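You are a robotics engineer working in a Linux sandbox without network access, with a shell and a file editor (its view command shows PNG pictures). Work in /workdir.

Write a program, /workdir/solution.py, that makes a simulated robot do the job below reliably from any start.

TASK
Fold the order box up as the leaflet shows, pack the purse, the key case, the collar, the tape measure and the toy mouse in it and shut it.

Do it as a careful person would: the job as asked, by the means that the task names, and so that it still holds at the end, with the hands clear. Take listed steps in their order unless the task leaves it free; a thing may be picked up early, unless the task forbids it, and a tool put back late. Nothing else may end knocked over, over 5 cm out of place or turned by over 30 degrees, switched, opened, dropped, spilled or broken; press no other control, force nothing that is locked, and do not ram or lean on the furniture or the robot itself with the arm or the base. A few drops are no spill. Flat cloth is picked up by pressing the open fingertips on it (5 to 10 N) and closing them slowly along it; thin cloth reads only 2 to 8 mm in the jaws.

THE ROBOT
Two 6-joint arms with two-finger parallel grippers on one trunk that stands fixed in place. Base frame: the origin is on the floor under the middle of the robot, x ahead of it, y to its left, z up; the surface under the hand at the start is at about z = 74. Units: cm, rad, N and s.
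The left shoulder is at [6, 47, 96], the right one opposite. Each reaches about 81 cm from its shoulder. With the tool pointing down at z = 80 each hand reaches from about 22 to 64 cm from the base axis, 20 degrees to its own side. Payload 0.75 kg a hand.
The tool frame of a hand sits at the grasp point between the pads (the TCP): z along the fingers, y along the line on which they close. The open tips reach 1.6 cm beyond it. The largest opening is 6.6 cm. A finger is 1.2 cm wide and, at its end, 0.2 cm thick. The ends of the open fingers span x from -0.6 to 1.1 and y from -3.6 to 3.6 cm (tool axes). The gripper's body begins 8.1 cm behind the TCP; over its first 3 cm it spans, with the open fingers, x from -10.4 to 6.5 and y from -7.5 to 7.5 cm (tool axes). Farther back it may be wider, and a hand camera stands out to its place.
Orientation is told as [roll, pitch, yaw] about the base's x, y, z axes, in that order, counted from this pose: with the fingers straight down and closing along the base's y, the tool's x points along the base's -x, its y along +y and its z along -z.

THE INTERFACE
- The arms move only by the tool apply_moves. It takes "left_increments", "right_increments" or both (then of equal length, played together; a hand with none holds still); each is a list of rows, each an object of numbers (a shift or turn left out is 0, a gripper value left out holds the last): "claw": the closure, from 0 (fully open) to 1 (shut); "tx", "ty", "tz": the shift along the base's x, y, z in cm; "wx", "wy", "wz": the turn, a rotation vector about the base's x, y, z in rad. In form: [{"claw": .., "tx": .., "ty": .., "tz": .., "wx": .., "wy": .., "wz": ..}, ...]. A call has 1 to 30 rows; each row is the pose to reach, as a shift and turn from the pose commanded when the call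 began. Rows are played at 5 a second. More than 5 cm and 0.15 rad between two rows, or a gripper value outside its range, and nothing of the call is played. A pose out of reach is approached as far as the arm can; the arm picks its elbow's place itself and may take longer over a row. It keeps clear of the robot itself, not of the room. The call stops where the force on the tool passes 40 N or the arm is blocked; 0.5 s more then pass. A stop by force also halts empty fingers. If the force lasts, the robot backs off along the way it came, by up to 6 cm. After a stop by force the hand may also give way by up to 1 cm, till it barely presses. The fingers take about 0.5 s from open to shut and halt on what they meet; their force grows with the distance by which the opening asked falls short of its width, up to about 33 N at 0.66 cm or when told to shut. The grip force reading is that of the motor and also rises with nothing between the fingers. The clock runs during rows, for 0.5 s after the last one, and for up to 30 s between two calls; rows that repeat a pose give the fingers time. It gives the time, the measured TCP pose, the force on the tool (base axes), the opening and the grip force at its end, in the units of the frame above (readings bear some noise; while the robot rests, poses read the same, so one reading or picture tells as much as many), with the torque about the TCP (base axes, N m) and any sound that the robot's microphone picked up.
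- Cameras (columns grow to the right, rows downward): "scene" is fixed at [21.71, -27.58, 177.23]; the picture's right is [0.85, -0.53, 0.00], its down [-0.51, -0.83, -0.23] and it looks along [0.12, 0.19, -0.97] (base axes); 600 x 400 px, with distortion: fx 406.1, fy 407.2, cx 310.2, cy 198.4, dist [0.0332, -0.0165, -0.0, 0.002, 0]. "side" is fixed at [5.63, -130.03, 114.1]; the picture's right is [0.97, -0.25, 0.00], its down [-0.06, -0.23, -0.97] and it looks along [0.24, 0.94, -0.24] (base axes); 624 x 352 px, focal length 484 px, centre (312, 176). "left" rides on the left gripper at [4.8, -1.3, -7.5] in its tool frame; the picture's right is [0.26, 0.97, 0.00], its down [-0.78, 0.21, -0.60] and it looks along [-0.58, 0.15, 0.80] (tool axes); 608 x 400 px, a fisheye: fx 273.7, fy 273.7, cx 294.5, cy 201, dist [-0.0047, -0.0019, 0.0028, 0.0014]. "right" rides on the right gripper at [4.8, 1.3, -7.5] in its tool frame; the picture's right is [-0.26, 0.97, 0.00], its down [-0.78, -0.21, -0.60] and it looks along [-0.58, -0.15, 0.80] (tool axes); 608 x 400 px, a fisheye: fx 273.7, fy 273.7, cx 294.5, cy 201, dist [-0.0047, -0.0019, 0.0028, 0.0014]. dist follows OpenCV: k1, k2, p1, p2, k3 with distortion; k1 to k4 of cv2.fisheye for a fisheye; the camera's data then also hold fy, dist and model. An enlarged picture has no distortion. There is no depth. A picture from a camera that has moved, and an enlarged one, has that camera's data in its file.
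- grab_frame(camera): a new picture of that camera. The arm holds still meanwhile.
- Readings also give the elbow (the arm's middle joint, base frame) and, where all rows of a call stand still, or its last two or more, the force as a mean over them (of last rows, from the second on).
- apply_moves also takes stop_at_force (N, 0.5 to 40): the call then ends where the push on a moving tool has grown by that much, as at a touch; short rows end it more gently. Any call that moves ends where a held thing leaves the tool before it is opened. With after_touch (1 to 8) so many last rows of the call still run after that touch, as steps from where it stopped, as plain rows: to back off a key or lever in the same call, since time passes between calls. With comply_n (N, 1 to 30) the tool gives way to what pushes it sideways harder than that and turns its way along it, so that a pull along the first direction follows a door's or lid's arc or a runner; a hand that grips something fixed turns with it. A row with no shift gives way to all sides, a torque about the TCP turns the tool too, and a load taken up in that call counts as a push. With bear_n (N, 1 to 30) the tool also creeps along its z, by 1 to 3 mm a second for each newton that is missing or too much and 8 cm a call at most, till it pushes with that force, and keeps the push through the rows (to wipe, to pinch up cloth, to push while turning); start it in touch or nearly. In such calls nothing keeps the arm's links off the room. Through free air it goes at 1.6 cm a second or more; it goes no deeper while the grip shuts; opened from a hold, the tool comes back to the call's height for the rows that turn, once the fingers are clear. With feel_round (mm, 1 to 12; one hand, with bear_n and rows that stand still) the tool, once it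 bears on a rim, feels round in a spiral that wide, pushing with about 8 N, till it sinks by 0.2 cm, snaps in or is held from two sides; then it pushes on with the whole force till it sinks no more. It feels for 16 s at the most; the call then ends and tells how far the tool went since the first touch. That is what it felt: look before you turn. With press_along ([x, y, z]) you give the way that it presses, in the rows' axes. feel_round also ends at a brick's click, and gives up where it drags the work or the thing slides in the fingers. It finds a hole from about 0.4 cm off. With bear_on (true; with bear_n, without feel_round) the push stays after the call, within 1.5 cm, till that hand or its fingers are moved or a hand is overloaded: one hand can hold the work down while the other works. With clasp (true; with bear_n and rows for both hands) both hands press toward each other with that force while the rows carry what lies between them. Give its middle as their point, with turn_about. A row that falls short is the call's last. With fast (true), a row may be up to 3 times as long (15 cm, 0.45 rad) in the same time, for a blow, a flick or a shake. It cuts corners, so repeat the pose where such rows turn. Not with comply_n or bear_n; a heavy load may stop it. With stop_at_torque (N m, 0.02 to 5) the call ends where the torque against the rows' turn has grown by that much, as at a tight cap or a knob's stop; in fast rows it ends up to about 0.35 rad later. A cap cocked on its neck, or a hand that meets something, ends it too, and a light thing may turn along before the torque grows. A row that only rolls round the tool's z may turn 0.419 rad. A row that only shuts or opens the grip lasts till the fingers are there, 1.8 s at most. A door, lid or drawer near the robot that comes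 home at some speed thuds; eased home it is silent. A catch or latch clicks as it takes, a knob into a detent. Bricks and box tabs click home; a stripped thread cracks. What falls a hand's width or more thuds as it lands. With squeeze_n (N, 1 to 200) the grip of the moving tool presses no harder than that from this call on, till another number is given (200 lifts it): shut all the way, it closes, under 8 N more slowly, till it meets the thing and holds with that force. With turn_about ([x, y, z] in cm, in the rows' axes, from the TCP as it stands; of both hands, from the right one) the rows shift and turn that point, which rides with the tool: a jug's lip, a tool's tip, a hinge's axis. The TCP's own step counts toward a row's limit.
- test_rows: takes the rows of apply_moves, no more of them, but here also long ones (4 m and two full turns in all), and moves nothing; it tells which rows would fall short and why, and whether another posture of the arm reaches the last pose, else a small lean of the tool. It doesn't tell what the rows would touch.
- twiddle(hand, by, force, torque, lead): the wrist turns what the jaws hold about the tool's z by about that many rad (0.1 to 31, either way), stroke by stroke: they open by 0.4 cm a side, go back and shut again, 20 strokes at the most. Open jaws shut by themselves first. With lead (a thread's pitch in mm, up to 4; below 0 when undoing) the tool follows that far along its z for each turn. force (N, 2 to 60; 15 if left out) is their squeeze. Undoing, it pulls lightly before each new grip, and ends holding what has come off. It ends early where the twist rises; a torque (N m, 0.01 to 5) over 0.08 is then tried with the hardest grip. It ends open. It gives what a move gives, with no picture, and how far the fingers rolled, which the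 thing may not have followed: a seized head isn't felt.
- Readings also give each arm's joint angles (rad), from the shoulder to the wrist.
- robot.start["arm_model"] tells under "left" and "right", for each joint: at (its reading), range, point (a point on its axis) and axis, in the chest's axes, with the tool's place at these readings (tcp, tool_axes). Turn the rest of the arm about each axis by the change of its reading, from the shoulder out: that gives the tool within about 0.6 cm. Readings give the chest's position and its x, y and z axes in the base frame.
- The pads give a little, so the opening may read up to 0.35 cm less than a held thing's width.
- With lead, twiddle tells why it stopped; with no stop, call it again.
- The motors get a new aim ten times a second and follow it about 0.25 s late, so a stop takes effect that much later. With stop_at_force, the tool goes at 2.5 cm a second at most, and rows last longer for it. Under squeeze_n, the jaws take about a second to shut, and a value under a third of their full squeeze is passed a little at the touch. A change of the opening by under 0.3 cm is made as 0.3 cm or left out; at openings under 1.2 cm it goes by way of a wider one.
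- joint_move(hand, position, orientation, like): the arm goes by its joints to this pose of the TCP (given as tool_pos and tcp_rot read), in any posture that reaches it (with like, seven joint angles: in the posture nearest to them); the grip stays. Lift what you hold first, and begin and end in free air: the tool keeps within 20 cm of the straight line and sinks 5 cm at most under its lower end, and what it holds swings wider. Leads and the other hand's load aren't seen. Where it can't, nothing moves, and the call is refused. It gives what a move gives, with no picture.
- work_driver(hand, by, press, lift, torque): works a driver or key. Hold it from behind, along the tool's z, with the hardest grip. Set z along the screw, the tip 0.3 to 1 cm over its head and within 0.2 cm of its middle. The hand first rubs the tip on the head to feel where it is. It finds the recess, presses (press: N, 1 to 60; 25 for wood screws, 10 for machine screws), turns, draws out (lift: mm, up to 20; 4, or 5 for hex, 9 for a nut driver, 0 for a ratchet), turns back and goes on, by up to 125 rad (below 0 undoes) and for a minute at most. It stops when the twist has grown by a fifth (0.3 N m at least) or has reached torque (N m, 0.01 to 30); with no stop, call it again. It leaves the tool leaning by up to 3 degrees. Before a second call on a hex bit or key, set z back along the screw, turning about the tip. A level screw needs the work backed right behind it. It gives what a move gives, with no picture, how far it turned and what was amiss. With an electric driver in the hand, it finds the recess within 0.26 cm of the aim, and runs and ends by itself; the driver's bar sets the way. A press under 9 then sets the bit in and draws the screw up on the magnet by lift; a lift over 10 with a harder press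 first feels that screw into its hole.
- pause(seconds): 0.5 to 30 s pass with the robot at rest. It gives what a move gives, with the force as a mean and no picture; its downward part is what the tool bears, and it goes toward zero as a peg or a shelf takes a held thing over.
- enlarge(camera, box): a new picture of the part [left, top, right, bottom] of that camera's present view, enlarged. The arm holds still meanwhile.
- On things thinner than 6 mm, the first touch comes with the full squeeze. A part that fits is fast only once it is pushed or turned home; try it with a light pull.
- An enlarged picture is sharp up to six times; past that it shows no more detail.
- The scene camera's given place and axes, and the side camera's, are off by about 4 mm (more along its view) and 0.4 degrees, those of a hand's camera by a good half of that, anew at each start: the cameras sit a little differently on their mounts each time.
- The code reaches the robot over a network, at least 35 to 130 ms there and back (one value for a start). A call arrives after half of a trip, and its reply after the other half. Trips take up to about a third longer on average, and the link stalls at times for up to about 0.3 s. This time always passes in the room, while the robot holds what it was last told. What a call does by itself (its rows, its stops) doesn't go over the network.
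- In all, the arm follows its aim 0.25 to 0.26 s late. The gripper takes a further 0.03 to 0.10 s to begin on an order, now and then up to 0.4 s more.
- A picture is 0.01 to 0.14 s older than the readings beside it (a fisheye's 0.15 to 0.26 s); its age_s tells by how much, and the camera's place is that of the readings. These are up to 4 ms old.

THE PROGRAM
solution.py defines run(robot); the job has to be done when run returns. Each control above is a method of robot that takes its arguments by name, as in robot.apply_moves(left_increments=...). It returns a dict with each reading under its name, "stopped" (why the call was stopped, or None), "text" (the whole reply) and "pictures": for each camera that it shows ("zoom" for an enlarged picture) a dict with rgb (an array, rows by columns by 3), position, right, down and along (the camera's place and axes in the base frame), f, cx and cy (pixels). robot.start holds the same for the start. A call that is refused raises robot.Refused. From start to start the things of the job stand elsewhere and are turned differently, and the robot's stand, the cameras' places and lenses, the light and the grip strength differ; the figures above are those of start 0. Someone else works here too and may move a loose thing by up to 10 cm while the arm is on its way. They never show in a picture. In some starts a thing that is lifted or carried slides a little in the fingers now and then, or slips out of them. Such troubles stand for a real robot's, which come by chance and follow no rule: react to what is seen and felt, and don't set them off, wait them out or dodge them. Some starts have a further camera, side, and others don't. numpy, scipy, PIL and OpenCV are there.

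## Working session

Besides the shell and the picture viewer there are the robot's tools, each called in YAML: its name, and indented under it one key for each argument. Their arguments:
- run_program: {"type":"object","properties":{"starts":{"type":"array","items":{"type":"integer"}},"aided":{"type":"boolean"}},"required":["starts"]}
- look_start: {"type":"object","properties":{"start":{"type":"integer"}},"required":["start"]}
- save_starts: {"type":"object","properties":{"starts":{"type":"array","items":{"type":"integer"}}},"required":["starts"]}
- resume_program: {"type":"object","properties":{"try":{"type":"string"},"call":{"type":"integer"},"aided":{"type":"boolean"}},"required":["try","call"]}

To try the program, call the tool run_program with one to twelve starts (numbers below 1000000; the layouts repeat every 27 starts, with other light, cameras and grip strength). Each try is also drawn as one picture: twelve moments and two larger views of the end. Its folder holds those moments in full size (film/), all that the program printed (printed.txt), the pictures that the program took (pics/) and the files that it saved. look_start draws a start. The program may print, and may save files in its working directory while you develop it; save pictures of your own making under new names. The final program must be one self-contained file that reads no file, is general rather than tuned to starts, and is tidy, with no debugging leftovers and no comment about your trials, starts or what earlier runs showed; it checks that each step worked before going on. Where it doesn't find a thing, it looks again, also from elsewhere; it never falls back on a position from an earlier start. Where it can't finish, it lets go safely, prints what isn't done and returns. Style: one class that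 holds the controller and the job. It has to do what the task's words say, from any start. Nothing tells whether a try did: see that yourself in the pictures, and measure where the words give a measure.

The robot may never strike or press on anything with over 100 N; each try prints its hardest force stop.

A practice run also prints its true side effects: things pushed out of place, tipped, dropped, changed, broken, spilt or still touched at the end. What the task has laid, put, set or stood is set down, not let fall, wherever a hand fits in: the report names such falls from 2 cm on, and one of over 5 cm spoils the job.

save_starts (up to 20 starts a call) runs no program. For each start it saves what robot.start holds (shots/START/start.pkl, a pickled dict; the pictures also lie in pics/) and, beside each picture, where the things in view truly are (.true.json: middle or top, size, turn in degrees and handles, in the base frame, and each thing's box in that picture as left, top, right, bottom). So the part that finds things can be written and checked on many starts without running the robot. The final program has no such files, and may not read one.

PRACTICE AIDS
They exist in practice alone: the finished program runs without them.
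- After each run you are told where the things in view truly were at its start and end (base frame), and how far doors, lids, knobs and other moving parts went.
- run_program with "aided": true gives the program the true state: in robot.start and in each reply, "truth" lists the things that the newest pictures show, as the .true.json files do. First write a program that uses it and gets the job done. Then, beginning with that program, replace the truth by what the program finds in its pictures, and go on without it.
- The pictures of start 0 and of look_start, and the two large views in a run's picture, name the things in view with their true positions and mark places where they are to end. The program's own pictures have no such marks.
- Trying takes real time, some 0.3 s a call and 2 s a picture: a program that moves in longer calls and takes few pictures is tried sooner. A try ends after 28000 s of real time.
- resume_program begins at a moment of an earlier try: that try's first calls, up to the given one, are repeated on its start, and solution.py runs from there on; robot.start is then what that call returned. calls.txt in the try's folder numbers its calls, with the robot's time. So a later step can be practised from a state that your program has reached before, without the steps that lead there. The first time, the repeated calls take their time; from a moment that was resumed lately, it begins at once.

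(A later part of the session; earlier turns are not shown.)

```bash
cd /workdir; ls; ls src dev; wc -l src/* dev/*.py; cat src/00_head.py src/10_arms.py
```

```text
__pycache__
dev
k.pkl
pics
runs
shots
solution.py
src
start0
dev:
blank.png
devbase.py
dry.py
e1.py
e2.py
e3.py
e4.py
e5.py
e6.py
e7.py
fit0.py
fit1.py
fit2.py
kin.py
kin2.py
kinc.py
lay.py
lib0.py
lib1.py
m0.png
m1.png
m2.png
mk.sh
mont.py
util.py
v.png
x1.py
x2.py
x3.py
x4.py

src:
00_head.py
10_arms.py
20_sight.py
30_fold.py
  125 src/00_head.py
  195 src/10_arms.py
  204 src/20_sight.py
  120 src/30_fold.py
   46 dev/devbase.py
   58 dev/dry.py
   28 dev/e1.py
   26 dev/e2.py
   22 dev/e3.py
   11 dev/e4.py
   20 dev/e5.py
   19 dev/e6.py
   23 dev/e7.py
   62 dev/fit0.py
   20 dev/fit1.py
    7 dev/fit2.py
   55 dev/kin.py
   38 dev/kin2.py
   20 dev/kinc.py
   20 dev/lay.py
   63 dev/lib0.py
  138 dev/lib1.py
   23 dev/mont.py
   20 dev/util.py
   13 dev/x1.py
   17 dev/x2.py
   36 dev/x3.py
    5 dev/x4.py
 1434 total
"""Folds the order box, packs the five goods in it and shuts it.

Units are cm, rad and s.  The box frame (u, v, z) has its origin under the middle of the base
panel, u across the box, v toward the front wall and z up from the table.
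"""
from types import SimpleNamespace

import cv2
import numpy as np
from scipy.ndimage import map_coordinates
from scipy.optimize import least_squares
from scipy.spatial.transform import Rotation

HANDS = ('left', 'right')
UP = np.array([0., 0., 1.])
HOME = np.diag([-1., 1., -1.])      # tool axes at roll = pitch = yaw = 0
JOINTS = [0, 1, 3, 4, 5, 6]         # the third reading belongs to no joint
ROW = ('tx', 'ty', 'tz', 'wx', 'wy', 'wz', 'claw')
OPEN = 6.6
TIP = np.array([0.25, 0., 1.6])     # middle between the fingertips, in tool axes
CARD = 0.15
FREE = np.zeros(3)                  # no push
STIFFNESS = np.array([150, 290, 450, 95, 95, 20.]) * 100    # of the joints, N cm per rad

# Cut edges of the flat blank (u >= 0), from the inner wall to the tuck flap.
OUTLINE = (
    ((0, 19.69), (3.2, 19.69)),
    ((3.6, 19.89), (6.6, 19.89)),
    ((6.9, 19.69), (8.58, 19.69), (8.9, 14.3)),
    ((9.5, 14.29), (13.38, 14.29), (14.39, 12.25), (14.39, 8.5)),
    ((14.53, 8.2), (14.53, -8.15)),
    ((14.38, -8.4), (14.38, -12.08), (13.35, -14.09), (9.5, -14.09)),
    ((9.75, -14.58), (10.57, -15.1), (11.58, -16.18), (12.55, -17.67), (13.46, -19.5), (13.45, -27.73),
     (8.9, -29.55)),
    ((8.3, -30.15), (7.1, -34.7), (0, -34.7)),
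)

# An arm's errors: zero, play and sag of each joint, then shift and turn of its camera's mount.
ERROR_MEAN = np.r_[np.zeros(12), np.radians([0, .2, .5, 0, 0, 0]), np.zeros(6)]
ERROR_SPREAD = np.r_[np.radians([1, 1, 1, 2.5, 1.5, 2.5]), np.radians([.08, .08, .08, .15, .1, .25]),
                     np.radians([.01, .6, 1, 1, 1, .01]), [.15] * 3, [.004] * 3]


class Trouble(Exception):
    """A step did not work out."""


def unit(v):
    return np.asarray(v, float) / np.linalg.norm(v)


def turn(rotvec):
    return cv2.Rodrigues(np.asarray(rotvec, float))[0]


def rotvec(matrix):
    return Rotation.from_matrix(matrix).as_rotvec()


def axes(fingers, closing):
    """Tool axes with the fingers along one direction, closing as nearly as can be along another."""
    z = unit(fingers)
    y = unit(closing - z * (z @ closing))
    return np.c_[np.cross(y, z), y, z]


def heading(degrees):
    return np.array([np.cos(np.radians(degrees)), np.sin(np.radians(degrees)), 0.])


def project(cam, points):
    x, y, z = np.moveaxis((points - cam.position) @ cam.axes, -1, 0)
    k = cam.dist
    if cam.model == 'fisheye':
        r = np.hypot(x, y) + 1e-12
        t = np.minimum(np.arctan2(r, z), 1.5)
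        gain = t * (1 + k[0] * t ** 2 + k[1] * t ** 4 + k[2] * t ** 6 + k[3] * t ** 8) / r
        x, y = x * gain, y * gain
    else:
        x, y = x / np.maximum(z, 1e-3), y / np.maximum(z, 1e-3)
        if k is not None:
            r = np.minimum(x * x + y * y, 2)
            gain = 1 + k[0] * r + k[1] * r ** 2 + k[4] * r ** 3
            x, y = (x * gain + 2 * k[2] * x * y + k[3] * (r + 2 * x * x),
                    y * gain + 2 * k[3] * x * y + k[2] * (r + 2 * y * y))
    return np.stack([cam.cx + cam.fx * x, cam.cy + cam.fy * y], -1)


def nudged(cam, change):
    """The camera shifted by change[:3] and turned by change[3:]."""
    return SimpleNamespace(**{**vars(cam), 'position': cam.position + change[:3],
                              'axes': turn(change[3:]) @ cam.axes})


def sample(image, pixels):
    """The picture's colours at these places; black beyond its border."""
    return np.stack([map_coordinates(image[..., k], [pixels[..., 1], pixels[..., 0]], order=1)
                     for k in range(3)], -1)


class BoxJob:
    """The controller of the two arms and the job that they do."""

    def __init__(self, robot):
        self.robot = robot
        self.reply = robot.start
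        self.table = 74.
        self.box = None                 # x, y and yaw of the base panel
        self.scene_error = np.zeros(6)
        self.scene = self.camera(robot.start['pictures']['scene'])
        self.views = []                 # pictures of the flat blank, for the calibration
        self.places = []                # where the blank lay in them
        self.arms = {}
        for hand in HANDS:
            model = robot.start['arm_model'][hand]
            chest = np.array(robot.start['chest position'], float)
            axis = np.array(model['axis'], float)[JOINTS]
            self.arms[hand] = SimpleNamespace(
                at=np.array(model['at'])[JOINTS], limits=np.array(model['range'])[JOINTS],
                point=np.array(model['point'])[JOINTS] + chest, axis=axis / np.linalg.norm(axis, axis=1)[:, None],
                tcp=np.array(model['tcp']) + chest,
                tool=Rotation.from_matrix(np.array(model['tool_axes']).T).as_matrix(),
                error=ERROR_MEAN.copy(), way=np.ones(6), opening=OPEN)
        self.take(robot.start)

    # ---------------------------------------------------------------- arms

    def take(self, reply):
        self.reply = reply
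        for hand, arm in self.arms.items():
            arm.read = np.array(reply[hand + '_joint angles'])[JOINTS]

    def forward(self, arm, q):
        """TCP, tool axes, Jacobian and the weight on each joint, at joint angles q."""
        rot, shift, points, ways = np.eye(3), np.zeros(3), [], []
        for point, axis, angle in zip(arm.point, arm.axis, q - arm.at):
            points.append(rot @ point + shift)
            ways.append(rot @ axis)
            step = turn(ways[-1] * angle)
            rot, shift = step @ rot, step @ (shift - points[-1]) + points[-1]
        tcp, points, ways = rot @ arm.tcp + shift, np.array(points), np.array(ways)
        weight = np.zeros(6)
        for mass, centre, carriers in ((.35, points[2], 2), (.65, points[4], 3), (.25, tcp, 5)):
            weight[:carriers] -= mass * np.cross(ways, centre - points)[:carriers, 2] / 100
        return SimpleNamespace(tcp=tcp, tool=rot @ arm.tool, points=points, weight=weight,
                               jacobian=np.vstack([np.cross(ways, tcp - points).T, ways.T]))

    def inverse(self, arm, tcp, tool, q):
        """Joint angles near q for this pose, or None."""
        q, scale = np.array(q, float), np.array([1, 1, 1, 30, 30, 30.])
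        for _ in range(50):
            now = self.forward(arm, q)
            miss = np.r_[tcp - now.tcp, rotvec(tool @ now.tool.T)] * scale
            if np.abs(miss).max() < 2e-3:
                break
            jac = now.jacobian * scale[:, None]
            step = np.linalg.solve(jac.T @ jac + .3 * np.eye(6), jac.T @ miss)
            q += step * min(1, .3 / np.abs(step).max())
        inside = (q > arm.limits[:, 0] + .03).all() and (q < arm.limits[:, 1] - .03).all()
        return q if inside and np.abs(miss).max() < .05 and q[2] > .3 else None

    def posture(self, hand, tcp, tool):
        """The joint angles, with the elbow up and the forearm unrolled, for a pose; or None."""
        arm = self.arms[hand]
        was, out = arm.point[4] - arm.point[1], tcp - 20 * tool[:, 2] - arm.point[1]
        waist = arm.at[0] + arm.axis[0, 2] * np.arctan2(np.cross(was, out)[2], was[:2] @ out[:2])
        q = np.array([waist, .4, 1.4, 0, 1.2, 0])
        pose = self.forward(arm, q)
        q[5] = np.clip(rotvec(tool @ pose.tool.T) @ pose.jacobian[3:, 5], -2.9, 2.9)
        q = self.inverse(arm, tcp, tool, q)
        return q if q is not None and abs(q[3]) < 1.75 and q[4] > .15 else None

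    @staticmethod
    def deviation(error, way, weight):
        """How far the joints truly stand from their readings."""
        return error[:6] + error[6:12] * way + error[12:18] * weight

    @staticmethod
    def lag(way, weight):
        """How far the joints' readings come to rest from their aim, by friction and weight."""
        forth = np.array([-3, -4 + 16 * weight[1], -2, -4, -4, -3])
        back = np.array([3, 5 + 75 * weight[1], 14, 4, 4, 3])
        return np.where(way > 0, forth, back) / 1000

    def angles(self, hand):
        arm = self.arms[hand]
        return arm.read + self.deviation(arm.error, arm.way, self.forward(arm, arm.read).weight)

    def tip(self, hand, finger=0):
        """Where a fingertip (finger = 1 or -1, on the tool's y) or the middle between them is."""
        now = self.forward(self.arms[hand], self.angles(hand))
        return now.tcp + now.tool @ (TIP + [0, finger * self.arms[hand].opening / 2, 0])

    def aim(self, hand, finger=0):
        """Where it has been sent."""
        arm = self.arms[hand]
        return arm.goal[0] + arm.goal[1] @ (TIP + [0, finger * arm.opening / 2, 0])

    def synchronise(self, hand, rise=1.):
        """Rises a little by a move to an absolute pose, so that the commanded pose is known."""
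        arm = self.arms[hand]
        now = self.forward(arm, arm.read)
        place = now.tcp + rise * UP
        self.take(self.robot.joint_move(hand=hand, position=place.tolist(),
                                        orientation=Rotation.from_matrix(now.tool @ HOME).as_euler('xyz').tolist()))
        arm.command = self.inverse(arm, place, now.tool, arm.read)
        if arm.command is None:
            arm.command = arm.read.copy()
        arm.origin = place, now.tool
        self.settle(hand)

    def settle(self, hand):
        """Takes the hand's present pose for its goal."""
        arm = self.arms[hand]
        arm.last = self.angles(hand)
        now = self.forward(arm, arm.last)
        arm.goal, arm.push = (now.tcp, now.tool), FREE

    def line(self, hand, stops, finger=0, step=1.5):
        """Poses along straight lines through stops of (fingertip, tool axes, opening, push); None keeps one."""
        arm = self.arms[hand]
        was, poses = (self.aim(hand, finger), arm.goal[1], arm.opening, arm.push), []
        for stop in stops:
            stop = (*stop, None, None, None) if isinstance(stop, tuple) else (stop, None, None, None)
            to = tuple(old if new is None else new for old, new in zip(was, stop))
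            swing = rotvec(to[1] @ was[1].T)
            count = int(max(np.linalg.norm(to[0] - was[0]) / step, np.linalg.norm(swing) / .08,
                            abs(to[2] - was[2]) / (2 * step), np.linalg.norm(to[3] - was[3]) / 6)) + 1
            for share in np.arange(1, count + 1) / count:
                point, opening, push = (was[k] + (to[k] - was[k]) * share for k in (0, 2, 3))
                tool = turn(swing * share) @ was[1]
                lever = tool @ (TIP + [0, finger * opening / 2, 0])
                poses.append((point - lever, tool, opening, np.r_[push, np.cross(lever, push)]))
            was = to
        return poses

    def commands(self, hand, poses):
        """The joint aims that bring the hand truly along these poses, with their pushes."""
        arm = self.arms[hand]
        q, last, way, plan = self.angles(hand), arm.last, arm.way, []
        for tcp, tool, opening, wrench in poses:
            q = self.inverse(arm, tcp, tool, q)
            if q is None:
                raise Trouble(f'the {hand} hand does not reach {tcp.round(1)}')
            pose = self.forward(arm, q)
            strain = pose.jacobian.T @ wrench / STIFFNESS
            moving = np.abs(q + .3 * strain - last) > .0015
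            new_way = np.where(moving, np.sign(q + .3 * strain - last), way)
            friction = [self.deviation(arm.error, w, pose.weight) + self.lag(w, pose.weight) for w in (way, new_way)]
            if not plan and (new_way != way)[1:3].any():     # take up the friction before setting off
                plan.append((arm.command + friction[0] - friction[1], arm.opening))
            way, last = new_way, np.where(moving, q + .3 * strain, last)
            plan.append((q + strain - friction[1], opening))
        return plan, way, last

    def play(self, paths, rest=0, **options):
        """Moves the hands together along their poses and rests there for so many rows."""
        plans = {hand: self.commands(hand, poses) for hand, poses in paths.items()}
        count = max(len(plan[0]) for plan in plans.values()) + rest
        for first in range(0, count, 30):
            rows = {}
            for hand, (plan, way, last) in plans.items():
                arm, rows[hand + '_increments'] = self.arms[hand], []
                for index in range(first, min(first + 30, count)):
                    arm.command, opening = plan[min(index, len(plan) - 1)]
                    pose = self.forward(arm, arm.command)
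                    row = np.r_[pose.tcp - arm.origin[0], rotvec(pose.tool @ arm.origin[1].T), 1 - opening / OPEN]
                    keys = ROW if opening != arm.opening else ROW[:6]
                    rows[hand + '_increments'].append(dict(zip(keys, row.round(6).tolist())))
                    arm.opening = opening
                arm.origin, arm.way, arm.last = (pose.tcp, pose.tool), way, last
                arm.goal, arm.push = paths[hand][-1][:2], paths[hand][-1][3][:3]
            self.take(self.robot.apply_moves(**rows, **options))
            if self.reply['stopped'] or 'reach' in self.reply['text']:
                raise Trouble(f'a move was stopped: {self.reply["stopped"] or "out of reach"}')

    def move(self, hand, *stops, finger=0, step=1.5, rest=0, **options):
        self.play({hand: self.line(hand, stops, finger, step)}, rest, **options)

    def flight(self, hand, point, tool, opening=None, finger=0):
        """Poses of a flight through free air: the wrist unwinds, the fingertips keep to a line."""
        arm = self.arms[hand]
        opening = arm.opening if opening is None else opening
        tcp = point - tool @ (TIP + [0, finger * opening / 2, 0])
        start, end = self.angles(hand), self.posture(hand, tcp, tool)
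        if end is None:
            raise Trouble(f'the {hand} hand does not reach {tcp.round(1)}')
        begin = self.forward(arm, start).tcp
        speeds = [self.forward(arm, start + (end - start) * share).jacobian @ (end - start) for share in (0, .5, 1)]
        count = int(max(max(np.linalg.norm(s[:3]) / 4, np.linalg.norm(s[3:]) / .125) for s in speeds)) + 2
        poses = []
        for share in np.arange(1, count + 1) / count:
            pose = self.forward(arm, start + (end - start) * share)
            floor = begin[2] + (tcp[2] - begin[2]) * share
            poses.append((pose.tcp + max(0, floor - pose.tcp[2]) * UP, pose.tool,
                          arm.opening + (opening - arm.opening) * share, np.zeros(6)))
        return poses

    def fly(self, hand, point, tool, opening=None, finger=0, rest=0):
        self.play({hand: self.flight(hand, point, tool, opening, finger)}, rest)

    def grip(self, hand, opening, newtons, rows=1):
        """Closes the fingers toward an opening, no harder than that; gives the opening they come to."""
        self.take(self.robot.apply_moves(**{hand + '_increments': [{'claw': 1 - opening / OPEN}] * rows},
                                         squeeze_n=newtons))
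        self.arms[hand].opening = float(np.clip(self.reply[hand + '_grip_width'], 0, OPEN))
        return self.arms[hand].opening

    def wait(self, seconds):
        self.take(self.robot.pause(seconds=seconds))

    def park(self, *hands):
        """Takes the hands up and out of the scene camera's view of the work."""
        low = {hand: self.line(hand, [self.tip(hand) + (self.table + 16 - self.tip(hand)[2]) * UP], step=3)
               for hand in hands if self.tip(hand)[2] < self.table + 14}
        if low:
            self.play(low)
        spots = {'left': (np.array([26., 46, self.table + 27]), 0), 'right': (np.array([26., -52, self.table + 27]), 0)}
        self.play({hand: self.flight(hand, spots[hand][0], HOME) for hand in hands}, rest=1)
```

```bash
cd /workdir; cat src/30_fold.py; cat dev/devbase.py dev/x2.py dev/mk.sh
```

```text
    # ---------------------------------------------------------------- folding

    def stance(self, side, toward, tilt=0., lean=0., skew=0., bulge=1):
        """Tool axes for a pair of fingers, and which of them stands on the given side (box axes).

        tilt lowers that finger, lean lays the hand over toward the second direction, skew turns it
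        about the upright; the hand's bulge points that way too (1) or the other way (-1).
        """
        tilt, lean, skew = np.radians([tilt, lean, skew])
        side, toward = self.along(*side), self.along(*toward)
        out, over = side * np.cos(skew) + toward * np.sin(skew), toward * np.cos(skew) - side * np.sin(skew)
        back = (UP * np.cos(tilt) + out * np.sin(tilt)) * np.cos(lean) + over * np.sin(lean)
        tool = axes(-back, out * np.cos(tilt) - UP * np.sin(tilt))
        return (tool, 1) if tool[:, 0] @ toward * bulge < 0 else (tool * [-1, -1, 1], -1)

    def leaning(self, hand, point, lean):
        """Tool axes of a hand that leans toward its shoulder, its bulge on the upper side."""
        home = unit((self.arms[hand].point[1] - point) * [1, 1, 0])
        tool = axes(-UP * np.cos(np.radians(lean)) - home * np.sin(np.radians(lean)), np.cross(UP, home))
        return tool if tool[:, 0] @ home > 0 else tool * [-1, -1, 1]

    def shift_blank(self, place):
        """Slides the flat blank to a place, a fingertip of each hand pressing on it."""
        spots = {'left': (0, 11), 'right': (0, -20)}
        tools = {hand: self.leaning(hand, self.at(*spots[hand]), 25 if hand == 'left' else 10) for hand in HANDS}
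        self.play({hand: self.flight(hand, self.at(*spots[hand], 7), tools[hand], 0) for hand in HANDS})
        for height, step in ((1, 2.5), (-.9, .5)):
            self.play({hand: self.line(hand, [self.at(*spots[hand], height)], step=step) for hand in HANDS})
        count = int(max(np.linalg.norm(self.at(u, v, 0, place) - self.at(u, v)) for u, v in spots.values()) / .8) + 1
        between = [self.box + (place - self.box) * share for share in np.arange(1, count + 1) / count]
        self.play({hand: [pose for box in between
                          for pose in self.line(hand, [self.at(*spots[hand], -.9, box)], step=99)]
                   for hand in HANDS})
        self.box = np.array(place, float)
        self.play({hand: self.line(hand, [self.at(*spots[hand], height) for height in (1, 8)], step=1.5)
                   for hand in HANDS})

    def touch_down(self, hand, point, newtons, finger=0):
        """Sets a fingertip on a surface near this point and presses so hard; gives the point of touch."""
        self.move(hand, point + .9 * UP, finger=finger, step=3)
        self.move(hand, point + .1 * UP, (point, None, None, -newtons * UP), finger=finger, step=.45)
        return np.r_[point[:2], self.tip(hand, finger)[2]]

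    def hold(self, hand, u, v, lean=30., bulge=-1, opening=OPEN, newtons=16):
        """Presses the base panel on the table, leaning toward the hand's own side."""
        tool, _ = self.stance((1, 0), (0, 1 if hand == 'left' else -1), lean=lean, bulge=bulge)
        spot = self.at(u, v, CARD + .1 + .6 * np.sin(np.radians(lean)))
        self.fly(hand, spot + 9 * UP, tool, opening)
        self.touch_down(hand, spot, newtons)

    def crack(self, hand, edge, side, width, toward, bulge=1, roll=45, span=1.1):
        """Starts a flat panel's crease; True if the panel was held to the end.

        One fingertip pins the card behind the crease, the other bites on the cut edge, and the hand rolls
        over the first.  A short first stroke leaves the edge a little off the table for a better bite.
        """
        def rolled(*tilts):
            return [(pivot, self.stance(side, toward, tilt, 0, 0, bulge)[0], None, -3 * out + press) for tilt in tilts]

        arm, out, press, opening = self.arms[hand], self.along(*side), -18 * UP, min(OPEN, width + span)
        tool, outer = self.stance(side, toward, 2.2, 0, 0, bulge)
        spot = self.at(*edge, .12) + (.25 - opening / 2) * out
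        self.fly(hand, spot + 7 * UP, tool, opening)
        self.touch_down(hand, spot, 18)
        self.grip(hand, width - .1, 9)
        pivot = np.r_[self.tip(hand, -outer)[:2], self.table + .2]
        self.move(hand, *rolled(1.2, .4, -.3, -.9), finger=-outer, step=9)
        self.show(hand, '  first', outer)
        spot += ((self.tip(hand, outer) - spot) @ out + .3 - opening / 2) * out
        self.grip(hand, min(OPEN, arm.opening + .6), 200)
        self.move(hand, (spot + .4 * UP, None, opening, FREE), (None, tool), (spot, None, None, press))
        self.grip(hand, width - .1, 11)
        pivot = np.r_[self.tip(hand, -outer)[:2], self.table + .2]
        self.move(hand, *rolled(1.2, .4), finger=-outer, step=9)
        self.grip(hand, width - .9, 12)
        self.show(hand, '  bite', outer)
        self.move(hand, *rolled(-1, -2.5, -4, *np.arange(-6, -roll - 1, -3)), finger=-outer, step=9, rest=5)
        held = self.reply[hand + '_grip_force'] > 2.5
        self.show(hand, '  rolled', outer)
        self.see('  rolled', self.at(*edge))
        self.move(hand, (pivot + .5 * UP, None, None, FREE), (pivot + 1.2 * UP, None, OPEN),
                  pivot + 8 * UP + 2 * out, finger=-outer, squeeze_n=200)
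        return held

    def fold_over(self, hand, hinge, side, toward, width, slide=0., angle=150, dwell=4., lean=0., tilt=3., bulge=1):
        """Hooks a started panel by its edge and lays it over, so that it stays standing."""
        def ray(degrees):
            return out * np.cos(np.radians(degrees)) + UP * np.sin(np.radians(degrees))

        tool, finger = self.stance(side, toward, tilt, lean, 0, bulge)
        hinge, out, over = self.at(*hinge, .1 + .6 * np.sin(np.radians(lean))), self.along(*side), self.along(*toward)
        self.fly(hand, hinge + (width + .8) * out + 8 * UP, tool, OPEN, finger)
        self.move(hand, hinge + (width + .8) * out + 1.5 * UP, finger=finger, step=3)
        reach = width - 1.2
        self.move(hand, hinge + (width + .8) * out + .5 * UP, hinge + (width - .7) * out + .6 * UP,
                  *(hinge + width * ray(degrees) - .8 * out - 1.2 * UP for degrees in (30, 45, 60)),
                  (hinge + reach * ray(80) + slide * over, None, 2.5),
                  *(hinge + reach * ray(degrees) + slide * over for degrees in (105, 130, angle)), finger=finger, step=.9)
        self.see('  over', hinge, half=9)
        self.wait(dwell)
        self.move(hand, *(hinge + radius * ray(degrees) + slide * over
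                          for radius, degrees in ((reach, 120), (width + 1.5, 100), (width + 3, 90))), finger=finger)
        self.see('  free', hinge, half=9)

    def fold_ear(self, hand, su, sv, lean=0., toward=-1, bulge=1, gap=.3, dwell=0):
        """Sweeps an ear round its upright crease with the inner finger and squeezes it against its wall."""
        def orbit(degrees, radius=3.9):
            return corner + radius * (along * np.cos(np.radians(degrees)) - out * np.sin(np.radians(degrees)))

        tool, outer = self.stance((su, 0), (0, toward), 0, lean, 0, bulge)
        out, along = self.along(su, 0), self.along(0, sv)
        corner = self.at(9.1 * su, 8.25 * sv, 3.4) - .8 * np.tan(np.radians(lean)) * self.along(0, toward)
        self.fly(hand, orbit(0) + 2.5 * out + 6 * UP, tool, OPEN, -outer)
        self.move(hand, orbit(0) + 2.5 * out, *(orbit(degrees) for degrees in range(0, 111, 22)), finger=-outer, step=1.2)
        self.see('  swept', corner, half=9)
        self.move(hand, (orbit(135), None, 3.6), (orbit(180, 3.6) - (gap / 2) * out, None, gap), finger=-outer, step=.8,
                  rest=dwell)
        self.see('  squeezed', corner, half=9)
        self.move(hand, (orbit(150) + .5 * UP, None, 3.5), orbit(140) + 5 * UP, finger=-outer)
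        self.see('  free', corner, half=9)

import pickle
np.set_printoptions(precision=2, suppress=True, linewidth=170)
class Counting:
    """robot proxy that counts calls and keeps the truth"""
    def __init__(s, robot, n=0, truth=None):
        s._r=robot; s.n=n; s.truth=truth or {}; s.start=robot.start; s.Refused=robot.Refused; s._note(robot.start)
    def _note(s,r):
        for t in r.get('truth',[]): s.truth[t['name']]=t
    def __getattr__(s,k):
        f=getattr(s._r,k)
        def call(**kw):
            r=f(**kw); s.n+=1; s._note(r)
            if k=='apply_moves':
                odd=[l for l in r['text'].split('\n') if l and not l.startswith(('left_','right_','chest','time','left joints','right joints'))]
                if odd: print('NOTE',s.n,odd)
            return r
        return call
class Dev(BoxJob):
    def save(s,tag):
        st={k:v for k,v in vars(s).items() if k not in('robot','reply')}
        pickle.dump((st,s.robot.n,s.robot.truth),open(f'st_{tag}.pkl','wb')); print('SAVED',tag,'call',s.robot.n,'t',s.reply['time'])
    @classmethod
    def load(c,robot,run,tag):
        st,n,truth=pickle.load(open(f'/workdir/runs/{run}/st_{tag}.pkl','rb'))
        s=c.__new__(c); s.__dict__.update(st); s.robot=Counting(robot,n,truth); s.reply=robot.start
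        for h,a in s.arms.items():
            if not hasattr(a,'last'): s.settle(h)
        return s
    def folds(s):
        return {k[10:]:round(v['now']) for k,v in s.robot.truth.items() if 'now' in v and abs(v['now'])>1.5}
    def see(s,tag='',P=None,cam='side',half=16):
        c=s.__dict__.get('side') if cam=='side' else None
        P=s.at(0,0,2) if P is None else P
        if c is None: s.overhead(P,half)
        else:
            size=np.array(c.image.shape[1::-1],float); h=size*min(.5,c.fx*half/np.linalg.norm(P-c.position)/size[1])
            m=np.clip(project(c,P),h,size-h); s.robot.enlarge(camera='side',box=np.r_[m-h,m+h].round().astype(int).tolist())
        t=s.robot.truth.get('order box',{})
        print(tag,t.get('centre'),round(t.get('yaw',0)%360-180),t.get('tilt'),s.folds())
    def show(s,h,tag='',finger=0):
        print(tag,h[0],'tip',s.local(s.tip(h,finger)),'err',s.local(s.tip(h,finger))-s.local(s.aim(h,finger)),'F',np.array(s.reply[h+'_ft_force']),'w',s.reply[h+'_grip_width'],s.reply.get(h+'_grip_force'))
def fresh(robot):
    j=Dev(Counting(robot))
    if 'side' in robot.start['pictures']: j.side=j.camera(robot.start['pictures']['side'])
    return j
def run(robot):
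    j=Dev.load(robot,'023_start4','s'); at=j.at; dry=getattr(j,'dry',0)
    def refit(runs=OUTLINE):
        if not dry: b=j.box.copy(); print('refit',j.locate(j.overhead(at(0,-7),30),runs),(j.box-b)*[1,1,57])
    FLAT=OUTLINE[:3]+OUTLINE[6:]
    for su,v in ((1,-5),(-1,-1)):
        for k in range(3):
            ok=j.crack('right',(14.53*su,v),(su,0),5.43,(0,-1),-1); print('crack',su,ok); refit(FLAT)
            if ok or dry: break
    j.move('right',at(-5,-15,14),step=3)
    j.hold('left',0,5,28,1,opening=4,newtons=18); refit(FLAT); j.save('c')
    print('near'); j.fold_over('right',(-9.1,-2),(-1,0),(0,-1),5.43,slide=4,lean=6,tilt=8); refit(FLAT)
    print('far'); j.fold_over('right',(9.1,-3),(1,0),(0,-1),5.43,slide=2,lean=16); refit(FLAT)
    j.save('w')
    for su in (1,-1):
        print('ear',su); j.fold_ear('right',su,-1,lean=12); refit(FLAT)
    j.save('e')
#!/bin/bash
cd /workdir; cat src/[0-8]*.py dev/devbase.py dev/$1.py > solution.py; python3 -m py_compile solution.py
```

```bash
cd /workdir; cat src/20_sight.py; cat dev/mont.py dev/dry.py
```

```text
    # ---------------------------------------------------------------- cameras

    @staticmethod
    def camera(picture):
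        return SimpleNamespace(
            image=cv2.GaussianBlur(np.asarray(picture['rgb'], np.float32), (0, 0), .6),
            position=np.array(picture['position'], float),
            axes=np.array([picture['right'], picture['down'], picture['along']], float).T,
            fx=picture['f'], fy=picture.get('fy', picture['f']), cx=picture['cx'], cy=picture['cy'],
            dist=picture.get('dist'), model=picture.get('model'))

    def overhead(self, centre=None, radius=None):
        """A picture of the scene camera, enlarged about a point if one is given."""
        if centre is None:
            picture = self.robot.grab_frame(camera='scene')['pictures']['scene']
        else:
            size = np.array(self.scene.image.shape[1::-1], float)
            half = size * min(.5, self.scene.fx * radius / np.linalg.norm(centre - self.scene.position) / size[1])
            middle = np.clip(project(self.scene, centre), half, size - half)
            box = np.r_[middle - half, middle + half].round().astype(int).tolist()
            picture = self.robot.enlarge(camera='scene', box=box)['pictures']['zoom']
        cam = self.camera(picture)
        cam.given = cam.position, cam.axes
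        return nudged(cam, self.scene_error)

    def snap(self, hand):
        """A picture of a hand's camera, placed where that camera truly is."""
        arm, reply = self.arms[hand], self.reply
        cam = self.camera(self.robot.grab_frame(camera=hand)['pictures'][hand])
        tool = Rotation.from_euler('xyz', reply[hand + '_tcp_rot']).as_matrix() @ HOME
        cam.mount = tool.T @ (cam.position - reply[hand + '_tool_pos']), tool.T @ cam.axes
        cam.hand, cam.read, cam.way = hand, arm.read.copy(), arm.way.copy()
        cam.weight = self.forward(arm, arm.read).weight
        cam.position, cam.axes = self.mounted(cam, arm.error)
        return cam

    def mounted(self, cam, error):
        pose = self.forward(self.arms[cam.hand], cam.read + self.deviation(error, cam.way, cam.weight))
        return pose.tcp + pose.tool @ (cam.mount[0] + error[18:21]), pose.tool @ turn(error[21:]) @ cam.mount[1]

    # ---------------------------------------------------------------- the blank

    def at(self, u, v, z=0., box=None):
        x, y, _ = self.box if box is None else box
        return self.along(u, v, z, box) + [x, y, self.table]

    def along(self, u, v, z=0., box=None):
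        yaw = (self.box if box is None else box)[2]
        return np.stack(np.broadcast_arrays(u, v, z), -1) @ turn(yaw * UP).T

    def local(self, point):
        return (point - self.at(0, 0)) @ turn(self.box[2] * UP)

    @staticmethod
    def rim(runs=OUTLINE):
        """Points on the blank's cut edges and their outward normals."""
        points, normals = [], []
        for run in runs:
            for a, b in zip(np.array(run), np.array(run)[1:]):
                d = unit(b - a)
                for t in np.arange(.35, np.linalg.norm(b - a) - .3, .5):
                    for mirror in ([1, 1], [-1, 1]):
                        points.append((a + d * t) * mirror)
                        normals.append(np.array([-d[1], d[0]]) * mirror)
        return np.array(points), np.array(normals)

    @staticmethod
    def shape(margin=0.):
        half = np.array([point for run in OUTLINE for point in run], float)
        half += margin * np.sign(half - [0, 0])
        return np.r_[half, half[::-1] * [-1, 1]]

    @staticmethod
    def edges(cam, points, normals, reach):
        """Seeks the card's edge up to reach pixels from these points: found, pixel and direction."""
        pixels = project(cam, points)
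        run = project(cam, points + .1 * np.cross(normals, UP)) - pixels
        out = run[:, ::-1] * [1, -1] / (np.linalg.norm(run, axis=1)[:, None] + 1e-9)
        out *= np.sign(((project(cam, points + .1 * normals) - pixels) * out).sum(1))[:, None]
        steps = np.arange(-reach - 3, reach + 3.01, .5)
        colour = sample(cam.image, pixels[:, None] + steps[:, None] * out[:, None]) + 5
        red, blue = colour[..., 0], colour[..., 2]
        drop = blue[:, 4:-8] - blue[:, 8:-4]
        pale = np.log(blue / red)
        card = (pale[:, :-12] - pale[:, 12:] > .15) & (blue[:, :-12] > 80) & (red[:, 12:] > .45 * red[:, :-12])
        score, rows = np.where(card, drop, 0), np.arange(len(points))
        best = np.clip(score.argmax(1), 1, drop.shape[1] - 2)
        before, peak, after = (drop[rows, best + k] for k in (-1, 0, 1))
        found = (score[rows, best] > 10) & (peak >= before) & (peak >= after)
        offset = steps[6:-6][best] + .25 * (before - after) / np.minimum(before - 2 * peak + after, -1e-3)
        return found, pixels + offset[:, None] * out, out

    def register(self, cam, reaches):
        """Places the camera so that the flat blank fits its picture; None if it does not."""
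        flat, normals = self.rim()
        points, normals = self.at(*flat.T, CARD), self.along(*normals.T)
        change = np.zeros(6)
        for reach in reaches:
            found, pixels, out = self.edges(nudged(cam, change), points, normals, reach)
            if found.sum() < 40:
                return None
            fit = least_squares(
                lambda x: np.r_[((project(nudged(cam, x), points[found]) - pixels[found]) * out[found]).sum(1),
                                .3 * x[:3], 3 * x[3:]], change, loss='cauchy', f_scale=max(reach / 6, .3))
            change = fit.x
        if (np.abs(fit.fun[:-6]) < .5).sum() < max(40, .7 * found.sum()):
            return None
        placed = nudged(cam, change)
        spread = np.linalg.inv(fit.jac.T @ fit.jac) * .3 ** 2
        return SimpleNamespace(position=self.local(placed.position), axes=turn(-self.box[2] * UP) @ placed.axes,
                               spread=spread)

    def locate(self, cam, runs=OUTLINE, reaches=(12, 6, 3), least=40):
        """Fits the box's place to those of its cut edges that lie flat; True if they were seen."""
        flat, normals = self.rim(runs)
        box = self.box.copy()
        for reach in reaches:
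            found, pixels, out = self.edges(cam, self.at(*flat.T, CARD, box), self.along(*normals.T, 0, box), reach)
            if found.sum() < least:
                return False
            fit = least_squares(
                lambda x: np.r_[((project(cam, self.at(*flat[found].T, CARD, x)) - pixels[found]) * out[found]).sum(1),
                                (x - self.box) * [.3, .3, 5]], box, loss='cauchy', f_scale=max(reach / 6, .4))
            box = fit.x
        if (np.abs(fit.fun[:-3]) < 1).sum() < max(least, .6 * found.sum()):
            return False
        self.box = box
        return True

    def plan_view(self, cam, scale, height=0.):
        """The picture as seen from straight above; rows run along x from 10, columns along y from -75."""
        x, y = np.meshgrid(np.arange(10, 85, 1 / scale), np.arange(-75, 55, 1 / scale), indexing='ij')
        return sample(cam.image, project(cam, np.stack([x, y, np.full_like(x, self.table + height)], -1)))

    def find_blank(self):
        """Finds the flat blank anywhere on the table."""
        for _ in range(3):
            cam, scale = self.overhead(), 2
            view = self.plan_view(cam, scale) + 5
            pale, bright = np.log(view[..., 2] / view[..., 0]), view[..., 1]
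            lit = bright > .55 * np.percentile(bright, 90)
            level = np.percentile(pale[lit], [20, 85]).mean()
            card = np.where(lit & (pale > level), 1, -1).astype(np.float32)
            card = cv2.copyMakeBorder(card, 80, 80, 80, 80, cv2.BORDER_CONSTANT, value=-1)
            best = (-np.inf,)
            for yaw in np.radians(np.arange(-180, 180, 3)):
                corners = self.along(*self.shape().T, 0, (0, 0, yaw))[:, 1::-1] * scale + 80
                inside = cv2.fillPoly(np.zeros((161, 161), np.uint8), [corners.round().astype(np.int32)], 1)
                ring = cv2.dilate(inside, np.ones((11, 11))) - inside
                score = cv2.matchTemplate(card, (inside / inside.sum() - ring / ring.sum()).astype(np.float32),
                                          cv2.TM_CCORR)
                row, column = np.unravel_index(score.argmax(), score.shape)
                best = max(best, (score.max(), 10 + row / scale, -75 + column / scale, yaw))
            self.box = np.array(best[1:])
            if self.locate(cam, reaches=(8, 4, 2), least=100):
                return
            self.park(*HANDS)
        raise Trouble('the flat box is not to be seen')

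    def survey(self, views):
        """Looks at the flat blank from these (hand, fingertip, tool axes) and fits the arms' errors."""
        self.places.append(self.box.copy())
        place = len(self.places) - 1
        cam = self.overhead(self.at(0, -7), 32)
        seen = self.register(cam, (10, 5, 2))
        if seen:
            self.views.append((None, place, cam.given, seen))
        for hand, point, tool in views:
            self.fly(hand, point, tool, OPEN, rest=2)
            cam = self.snap(hand)
            seen = self.register(cam, (35, 20, 10, 4, 2))
            if seen:
                cam.image = None
                self.views.append((hand, place, cam, seen))
        self.calibrate()

    def calibrate(self):
        """Fits the arms' errors, the scene camera's and the blank's places to all views of the blank."""
        floor = np.diag([.04] * 3 + [.002] * 3) ** 2
        weights = [np.linalg.cholesky(np.linalg.inv(seen.spread + (floor if hand else floor / 100))).T
                   for hand, _, _, seen in self.views]

        def misses(x):
            errors, scene, places = dict(zip(HANDS, x[:48].reshape(2, 24))), x[48:54], x[55:].reshape(-1, 3)
            out = [(errors[hand] - ERROR_MEAN) / ERROR_SPREAD for hand in HANDS]
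            out += [scene / ([.5] * 3 + [.007] * 3), [(x[54] - 74) / .3], (places - self.places).ravel() / 5]
            for (hand, place, cam, seen), weight in zip(self.views, weights):
                position, rot = self.mounted(cam, errors[hand]) if hand else (cam[0] + scene[:3], turn(scene[3:]) @ cam[1])
                frame = turn(places[place, 2] * UP)
                out.append(weight @ np.r_[frame @ seen.position + [*places[place, :2], x[54]] - position,
                                          rotvec(frame @ seen.axes @ rot.T)])
            return np.concatenate(out)

        start = np.r_[self.arms['left'].error, self.arms['right'].error, self.scene_error, self.table,
                      np.ravel(self.places)]
        fit = least_squares(misses, start, loss='soft_l1', f_scale=2, x_scale='jac', max_nfev=12)
        self.arms['left'].error, self.arms['right'].error = fit.x[:24], fit.x[24:48]
        self.scene_error, self.table = fit.x[48:54], fit.x[54]
        self.places = list(fit.x[55:].reshape(-1, 3))
        self.box = self.places[-1].copy()
        self.misfit = fit.fun[55 + 3 * len(self.places):].reshape(-1, 6)
        for hand in HANDS:
            self.settle(hand)

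#!/usr/bin/env python3
# mont.py run [cols] [scale] [selection...]  -> dev/v.png
import sys,glob,cv2,numpy as np,os
run=sorted(glob.glob(f'/workdir/runs/*{sys.argv[1]}_*'))[-1] if not os.path.isdir(sys.argv[1]) else sys.argv[1]
cols=int(sys.argv[2]); sc=float(sys.argv[3])
fs=[f for f in sorted(glob.glob(run+'/pics/*.png'),key=lambda f:int(os.path.basename(f).split('_')[0])) if not os.path.basename(f).startswith('000')]
sel=sys.argv[4:]
if sel:
    out=[]
    for s in sel:
        if ':' in s:
            a=[int(x) if x else None for x in s.split(':')]; out+=fs[slice(*a)]
        elif s.lstrip('-').isdigit(): out.append(fs[int(s)])
        else: out+=sorted(glob.glob(run+'/'+s))
    fs=out
W,H=int(610*sc),int(400*sc); ims=[]
for f in fs:
    im=cv2.imread(f); k=min(W/im.shape[1],H/im.shape[0]); im=cv2.resize(im,None,fx=k,fy=k,interpolation=cv2.INTER_AREA)
    t=np.zeros((H,W,3),np.uint8); t[:im.shape[0],:im.shape[1]]=im[:H,:W]
    cv2.putText(t,os.path.basename(f)[:-4],(3,14),0,0.45,(0,0,255),1); ims.append(t)
while len(ims)%cols: ims.append(np.zeros((H,W,3),np.uint8))
cv2.imwrite('/workdir/dev/v.png',np.vstack([np.hstack(ims[i:i+cols]) for i in range(0,len(ims),cols)]))
print(run,len(fs))
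#!/usr/bin/env python3
# dry run of solution.py: kinematics only. usage: dry.py RUN TAG  (state), checks reach, row limits and clearances
import sys,pickle,runpy,numpy as np
sys.dont_write_bytecode=True
G=runpy.run_path('/workdir/solution.py'); G=G['run'].__globals__
Dev,turn,rotvec,HOME,JOINTS,Rotation=(G[k] for k in ('Dev','turn','rotvec','HOME','JOINTS','Rotation'))
def grid(x,y,z):
    g=np.stack(np.meshgrid(*[np.linspace(a,b,max(2,int((b-a)/1.5)+1)) for a,b in (x,y,z)],indexing='ij'),-1)
    m=np.zeros(g.shape[:3],bool); m[[0,-1]]=1; m[:,[0,-1]]=1; m[:,:,[0,-1]]=1; return g[m]
BODY=np.r_[grid((-2.5,2.5),(-7.5,7.5),(-11,-8.1)),grid((-10.4,-5),(-3,3),(-15,-9.5)),grid((2.5,6.5),(-3,3),(-11,-8.1)),grid((-3,3),(-3,3),(-22,-11))]
def cloud(j,h,q,w):
    p=j.forward(j.arms[h],q); f=[]
    for z in np.arange(1.6,-8.2,-1.):
        d=min(1.6-z,6.5)*.36
        f+=[[x,s*y,z] for s in(1,-1) for x in(-.35-d,.25,.85+d) for y in(w/2,w/2+.2+d)]
    e,wr=p.points[2],p.points[4]; fa=np.array([wr+(e-wr)*t+d for t in np.linspace(0,1,10) for d in np.r_[np.eye(3),-np.eye(3)]*3])
    return p.tcp+np.array(f)@p.tool.T,np.r_[p.tcp+BODY@p.tool.T,fa]
from scipy.spatial import cKDTree
class Dry:
    Refused=RuntimeError
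    def __init__(s): s.start={'time':0,'pictures':{}}; s.t=0; s.j=None; s.log=[]
    def bind(s,j):
        s.j=j; s.cmd={h:a.origin for h,a in j.arms.items()}; s.q={h:a.command.copy() for h,a in j.arms.items()}; s.w={h:a.opening for h,a in j.arms.items()}
        s.way={h:a.way.copy() for h,a in j.arms.items()}; s.rd={h:a.read.copy() for h,a in j.arms.items()}; j.reply=s.reply()
    def reply(s):
        r={'time':s.t,'stopped':None,'text':''}
        for h,a in s.j.arms.items():
            q=np.zeros(7); q[JOINTS]=s.rd[h]; p=s.j.forward(a,s.rd[h])
            r.update({h+'_joint angles':q,h+'_tool_pos':p.tcp,h+'_tcp_rot':Rotation.from_matrix(p.tool@HOME).as_euler('xyz'),h+'_ft_force':np.zeros(3),h+'_torque':np.zeros(3),h+'_grip_width':s.w[h],h+'_grip_force':5.})
        return r
    def apply_moves(s,**kw):
        j=s.j; rows={h:kw[h+'_increments'] for h in j.arms if h+'_increments' in kw}; n=len(next(iter(rows.values()))); last=dict(s.cmd); worst=[99,99,99,99]
        for i in range(n):
            for h in rows:
                r=rows[h][i]; a=j.arms[h]; g=lambda *k:np.array([r.get(x,0) for x in k]); p=s.cmd[h][0]+g('tx','ty','tz'); R=turn(g('wx','wy','wz'))@s.cmd[h][1]
                if np.linalg.norm(p-last[h][0])>5 or np.linalg.norm(rotvec(R@last[h][1].T))>.15: print('  !! ROW TOO LONG',h,i,np.linalg.norm(p-last[h][0]),np.linalg.norm(rotvec(R@last[h][1].T)))
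                last[h]=p,R; q=j.inverse(a,p,R,s.q[h])
                if q is None: print('  !! command out of reach',h,p); continue
                s.q[h]=q; wt=j.forward(a,q).weight; s.rd[h]=np.clip(s.rd[h],q+j.lag(np.ones(6),wt),q+j.lag(-np.ones(6),wt))
                if 'claw' in r: s.w[h]=6.6*(1-r['claw'])
                worst[3]=min(worst[3],q[2])
            C={h:cloud(j,h,s.rd[h]+j.deviation(a.error,0,j.forward(a,s.rd[h]).weight),s.w[h]) for h,a in j.arms.items()}
            worst[0]=min(worst[0],cKDTree(np.vstack(C['left'])).query(np.vstack(C['right']))[0].min())
            for h in rows:
                B=C[h][1]; worst[1]=min(worst[1],B[:,2].min()-74); A=np.vstack(C[h]); worst[2]=min(worst[2],np.maximum(A[:,0]-17.5,A[:,2]-82).min())
        s.cmd=last; s.t+=n*.2+.6
        if worst[0]<3 or worst[1]<2 or worst[2]<1.5 or worst[3]<.5: print(f'  !! t={s.t:.0f} hands {worst[0]:.1f} table {worst[1]:.1f} platform {worst[2]:.1f} elbow {worst[3]:.2f}',list(rows))
        return s.reply()
    def pause(s,seconds): s.t+=seconds; return s.reply()
    def joint_move(s,hand,position,orientation):
        s.cmd[hand]=np.array(position),Rotation.from_euler('xyz',orientation).as_matrix()@HOME; s.rd[hand]=s.q[hand]=s.j.inverse(s.j.arms[hand],*s.cmd[hand],s.q[hand]); return s.reply()
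load=Dev.load.__func__
def dload(c,robot,run,tag):
    j=load(c,robot,run,tag); robot.bind(j); return j
Dev.load=classmethod(dload); Dev.dry=True
Dev.see=lambda s,tag='',*a,**k:print('see',tag,f't={s.reply["time"]:.0f}')
Dev.show=lambda *a,**k:None; Dev.save=lambda s,t:None; Dev.refit=lambda s,*a,**k:True
r=Dry(); G['run'](r); print('dry end t=',r.t)
```

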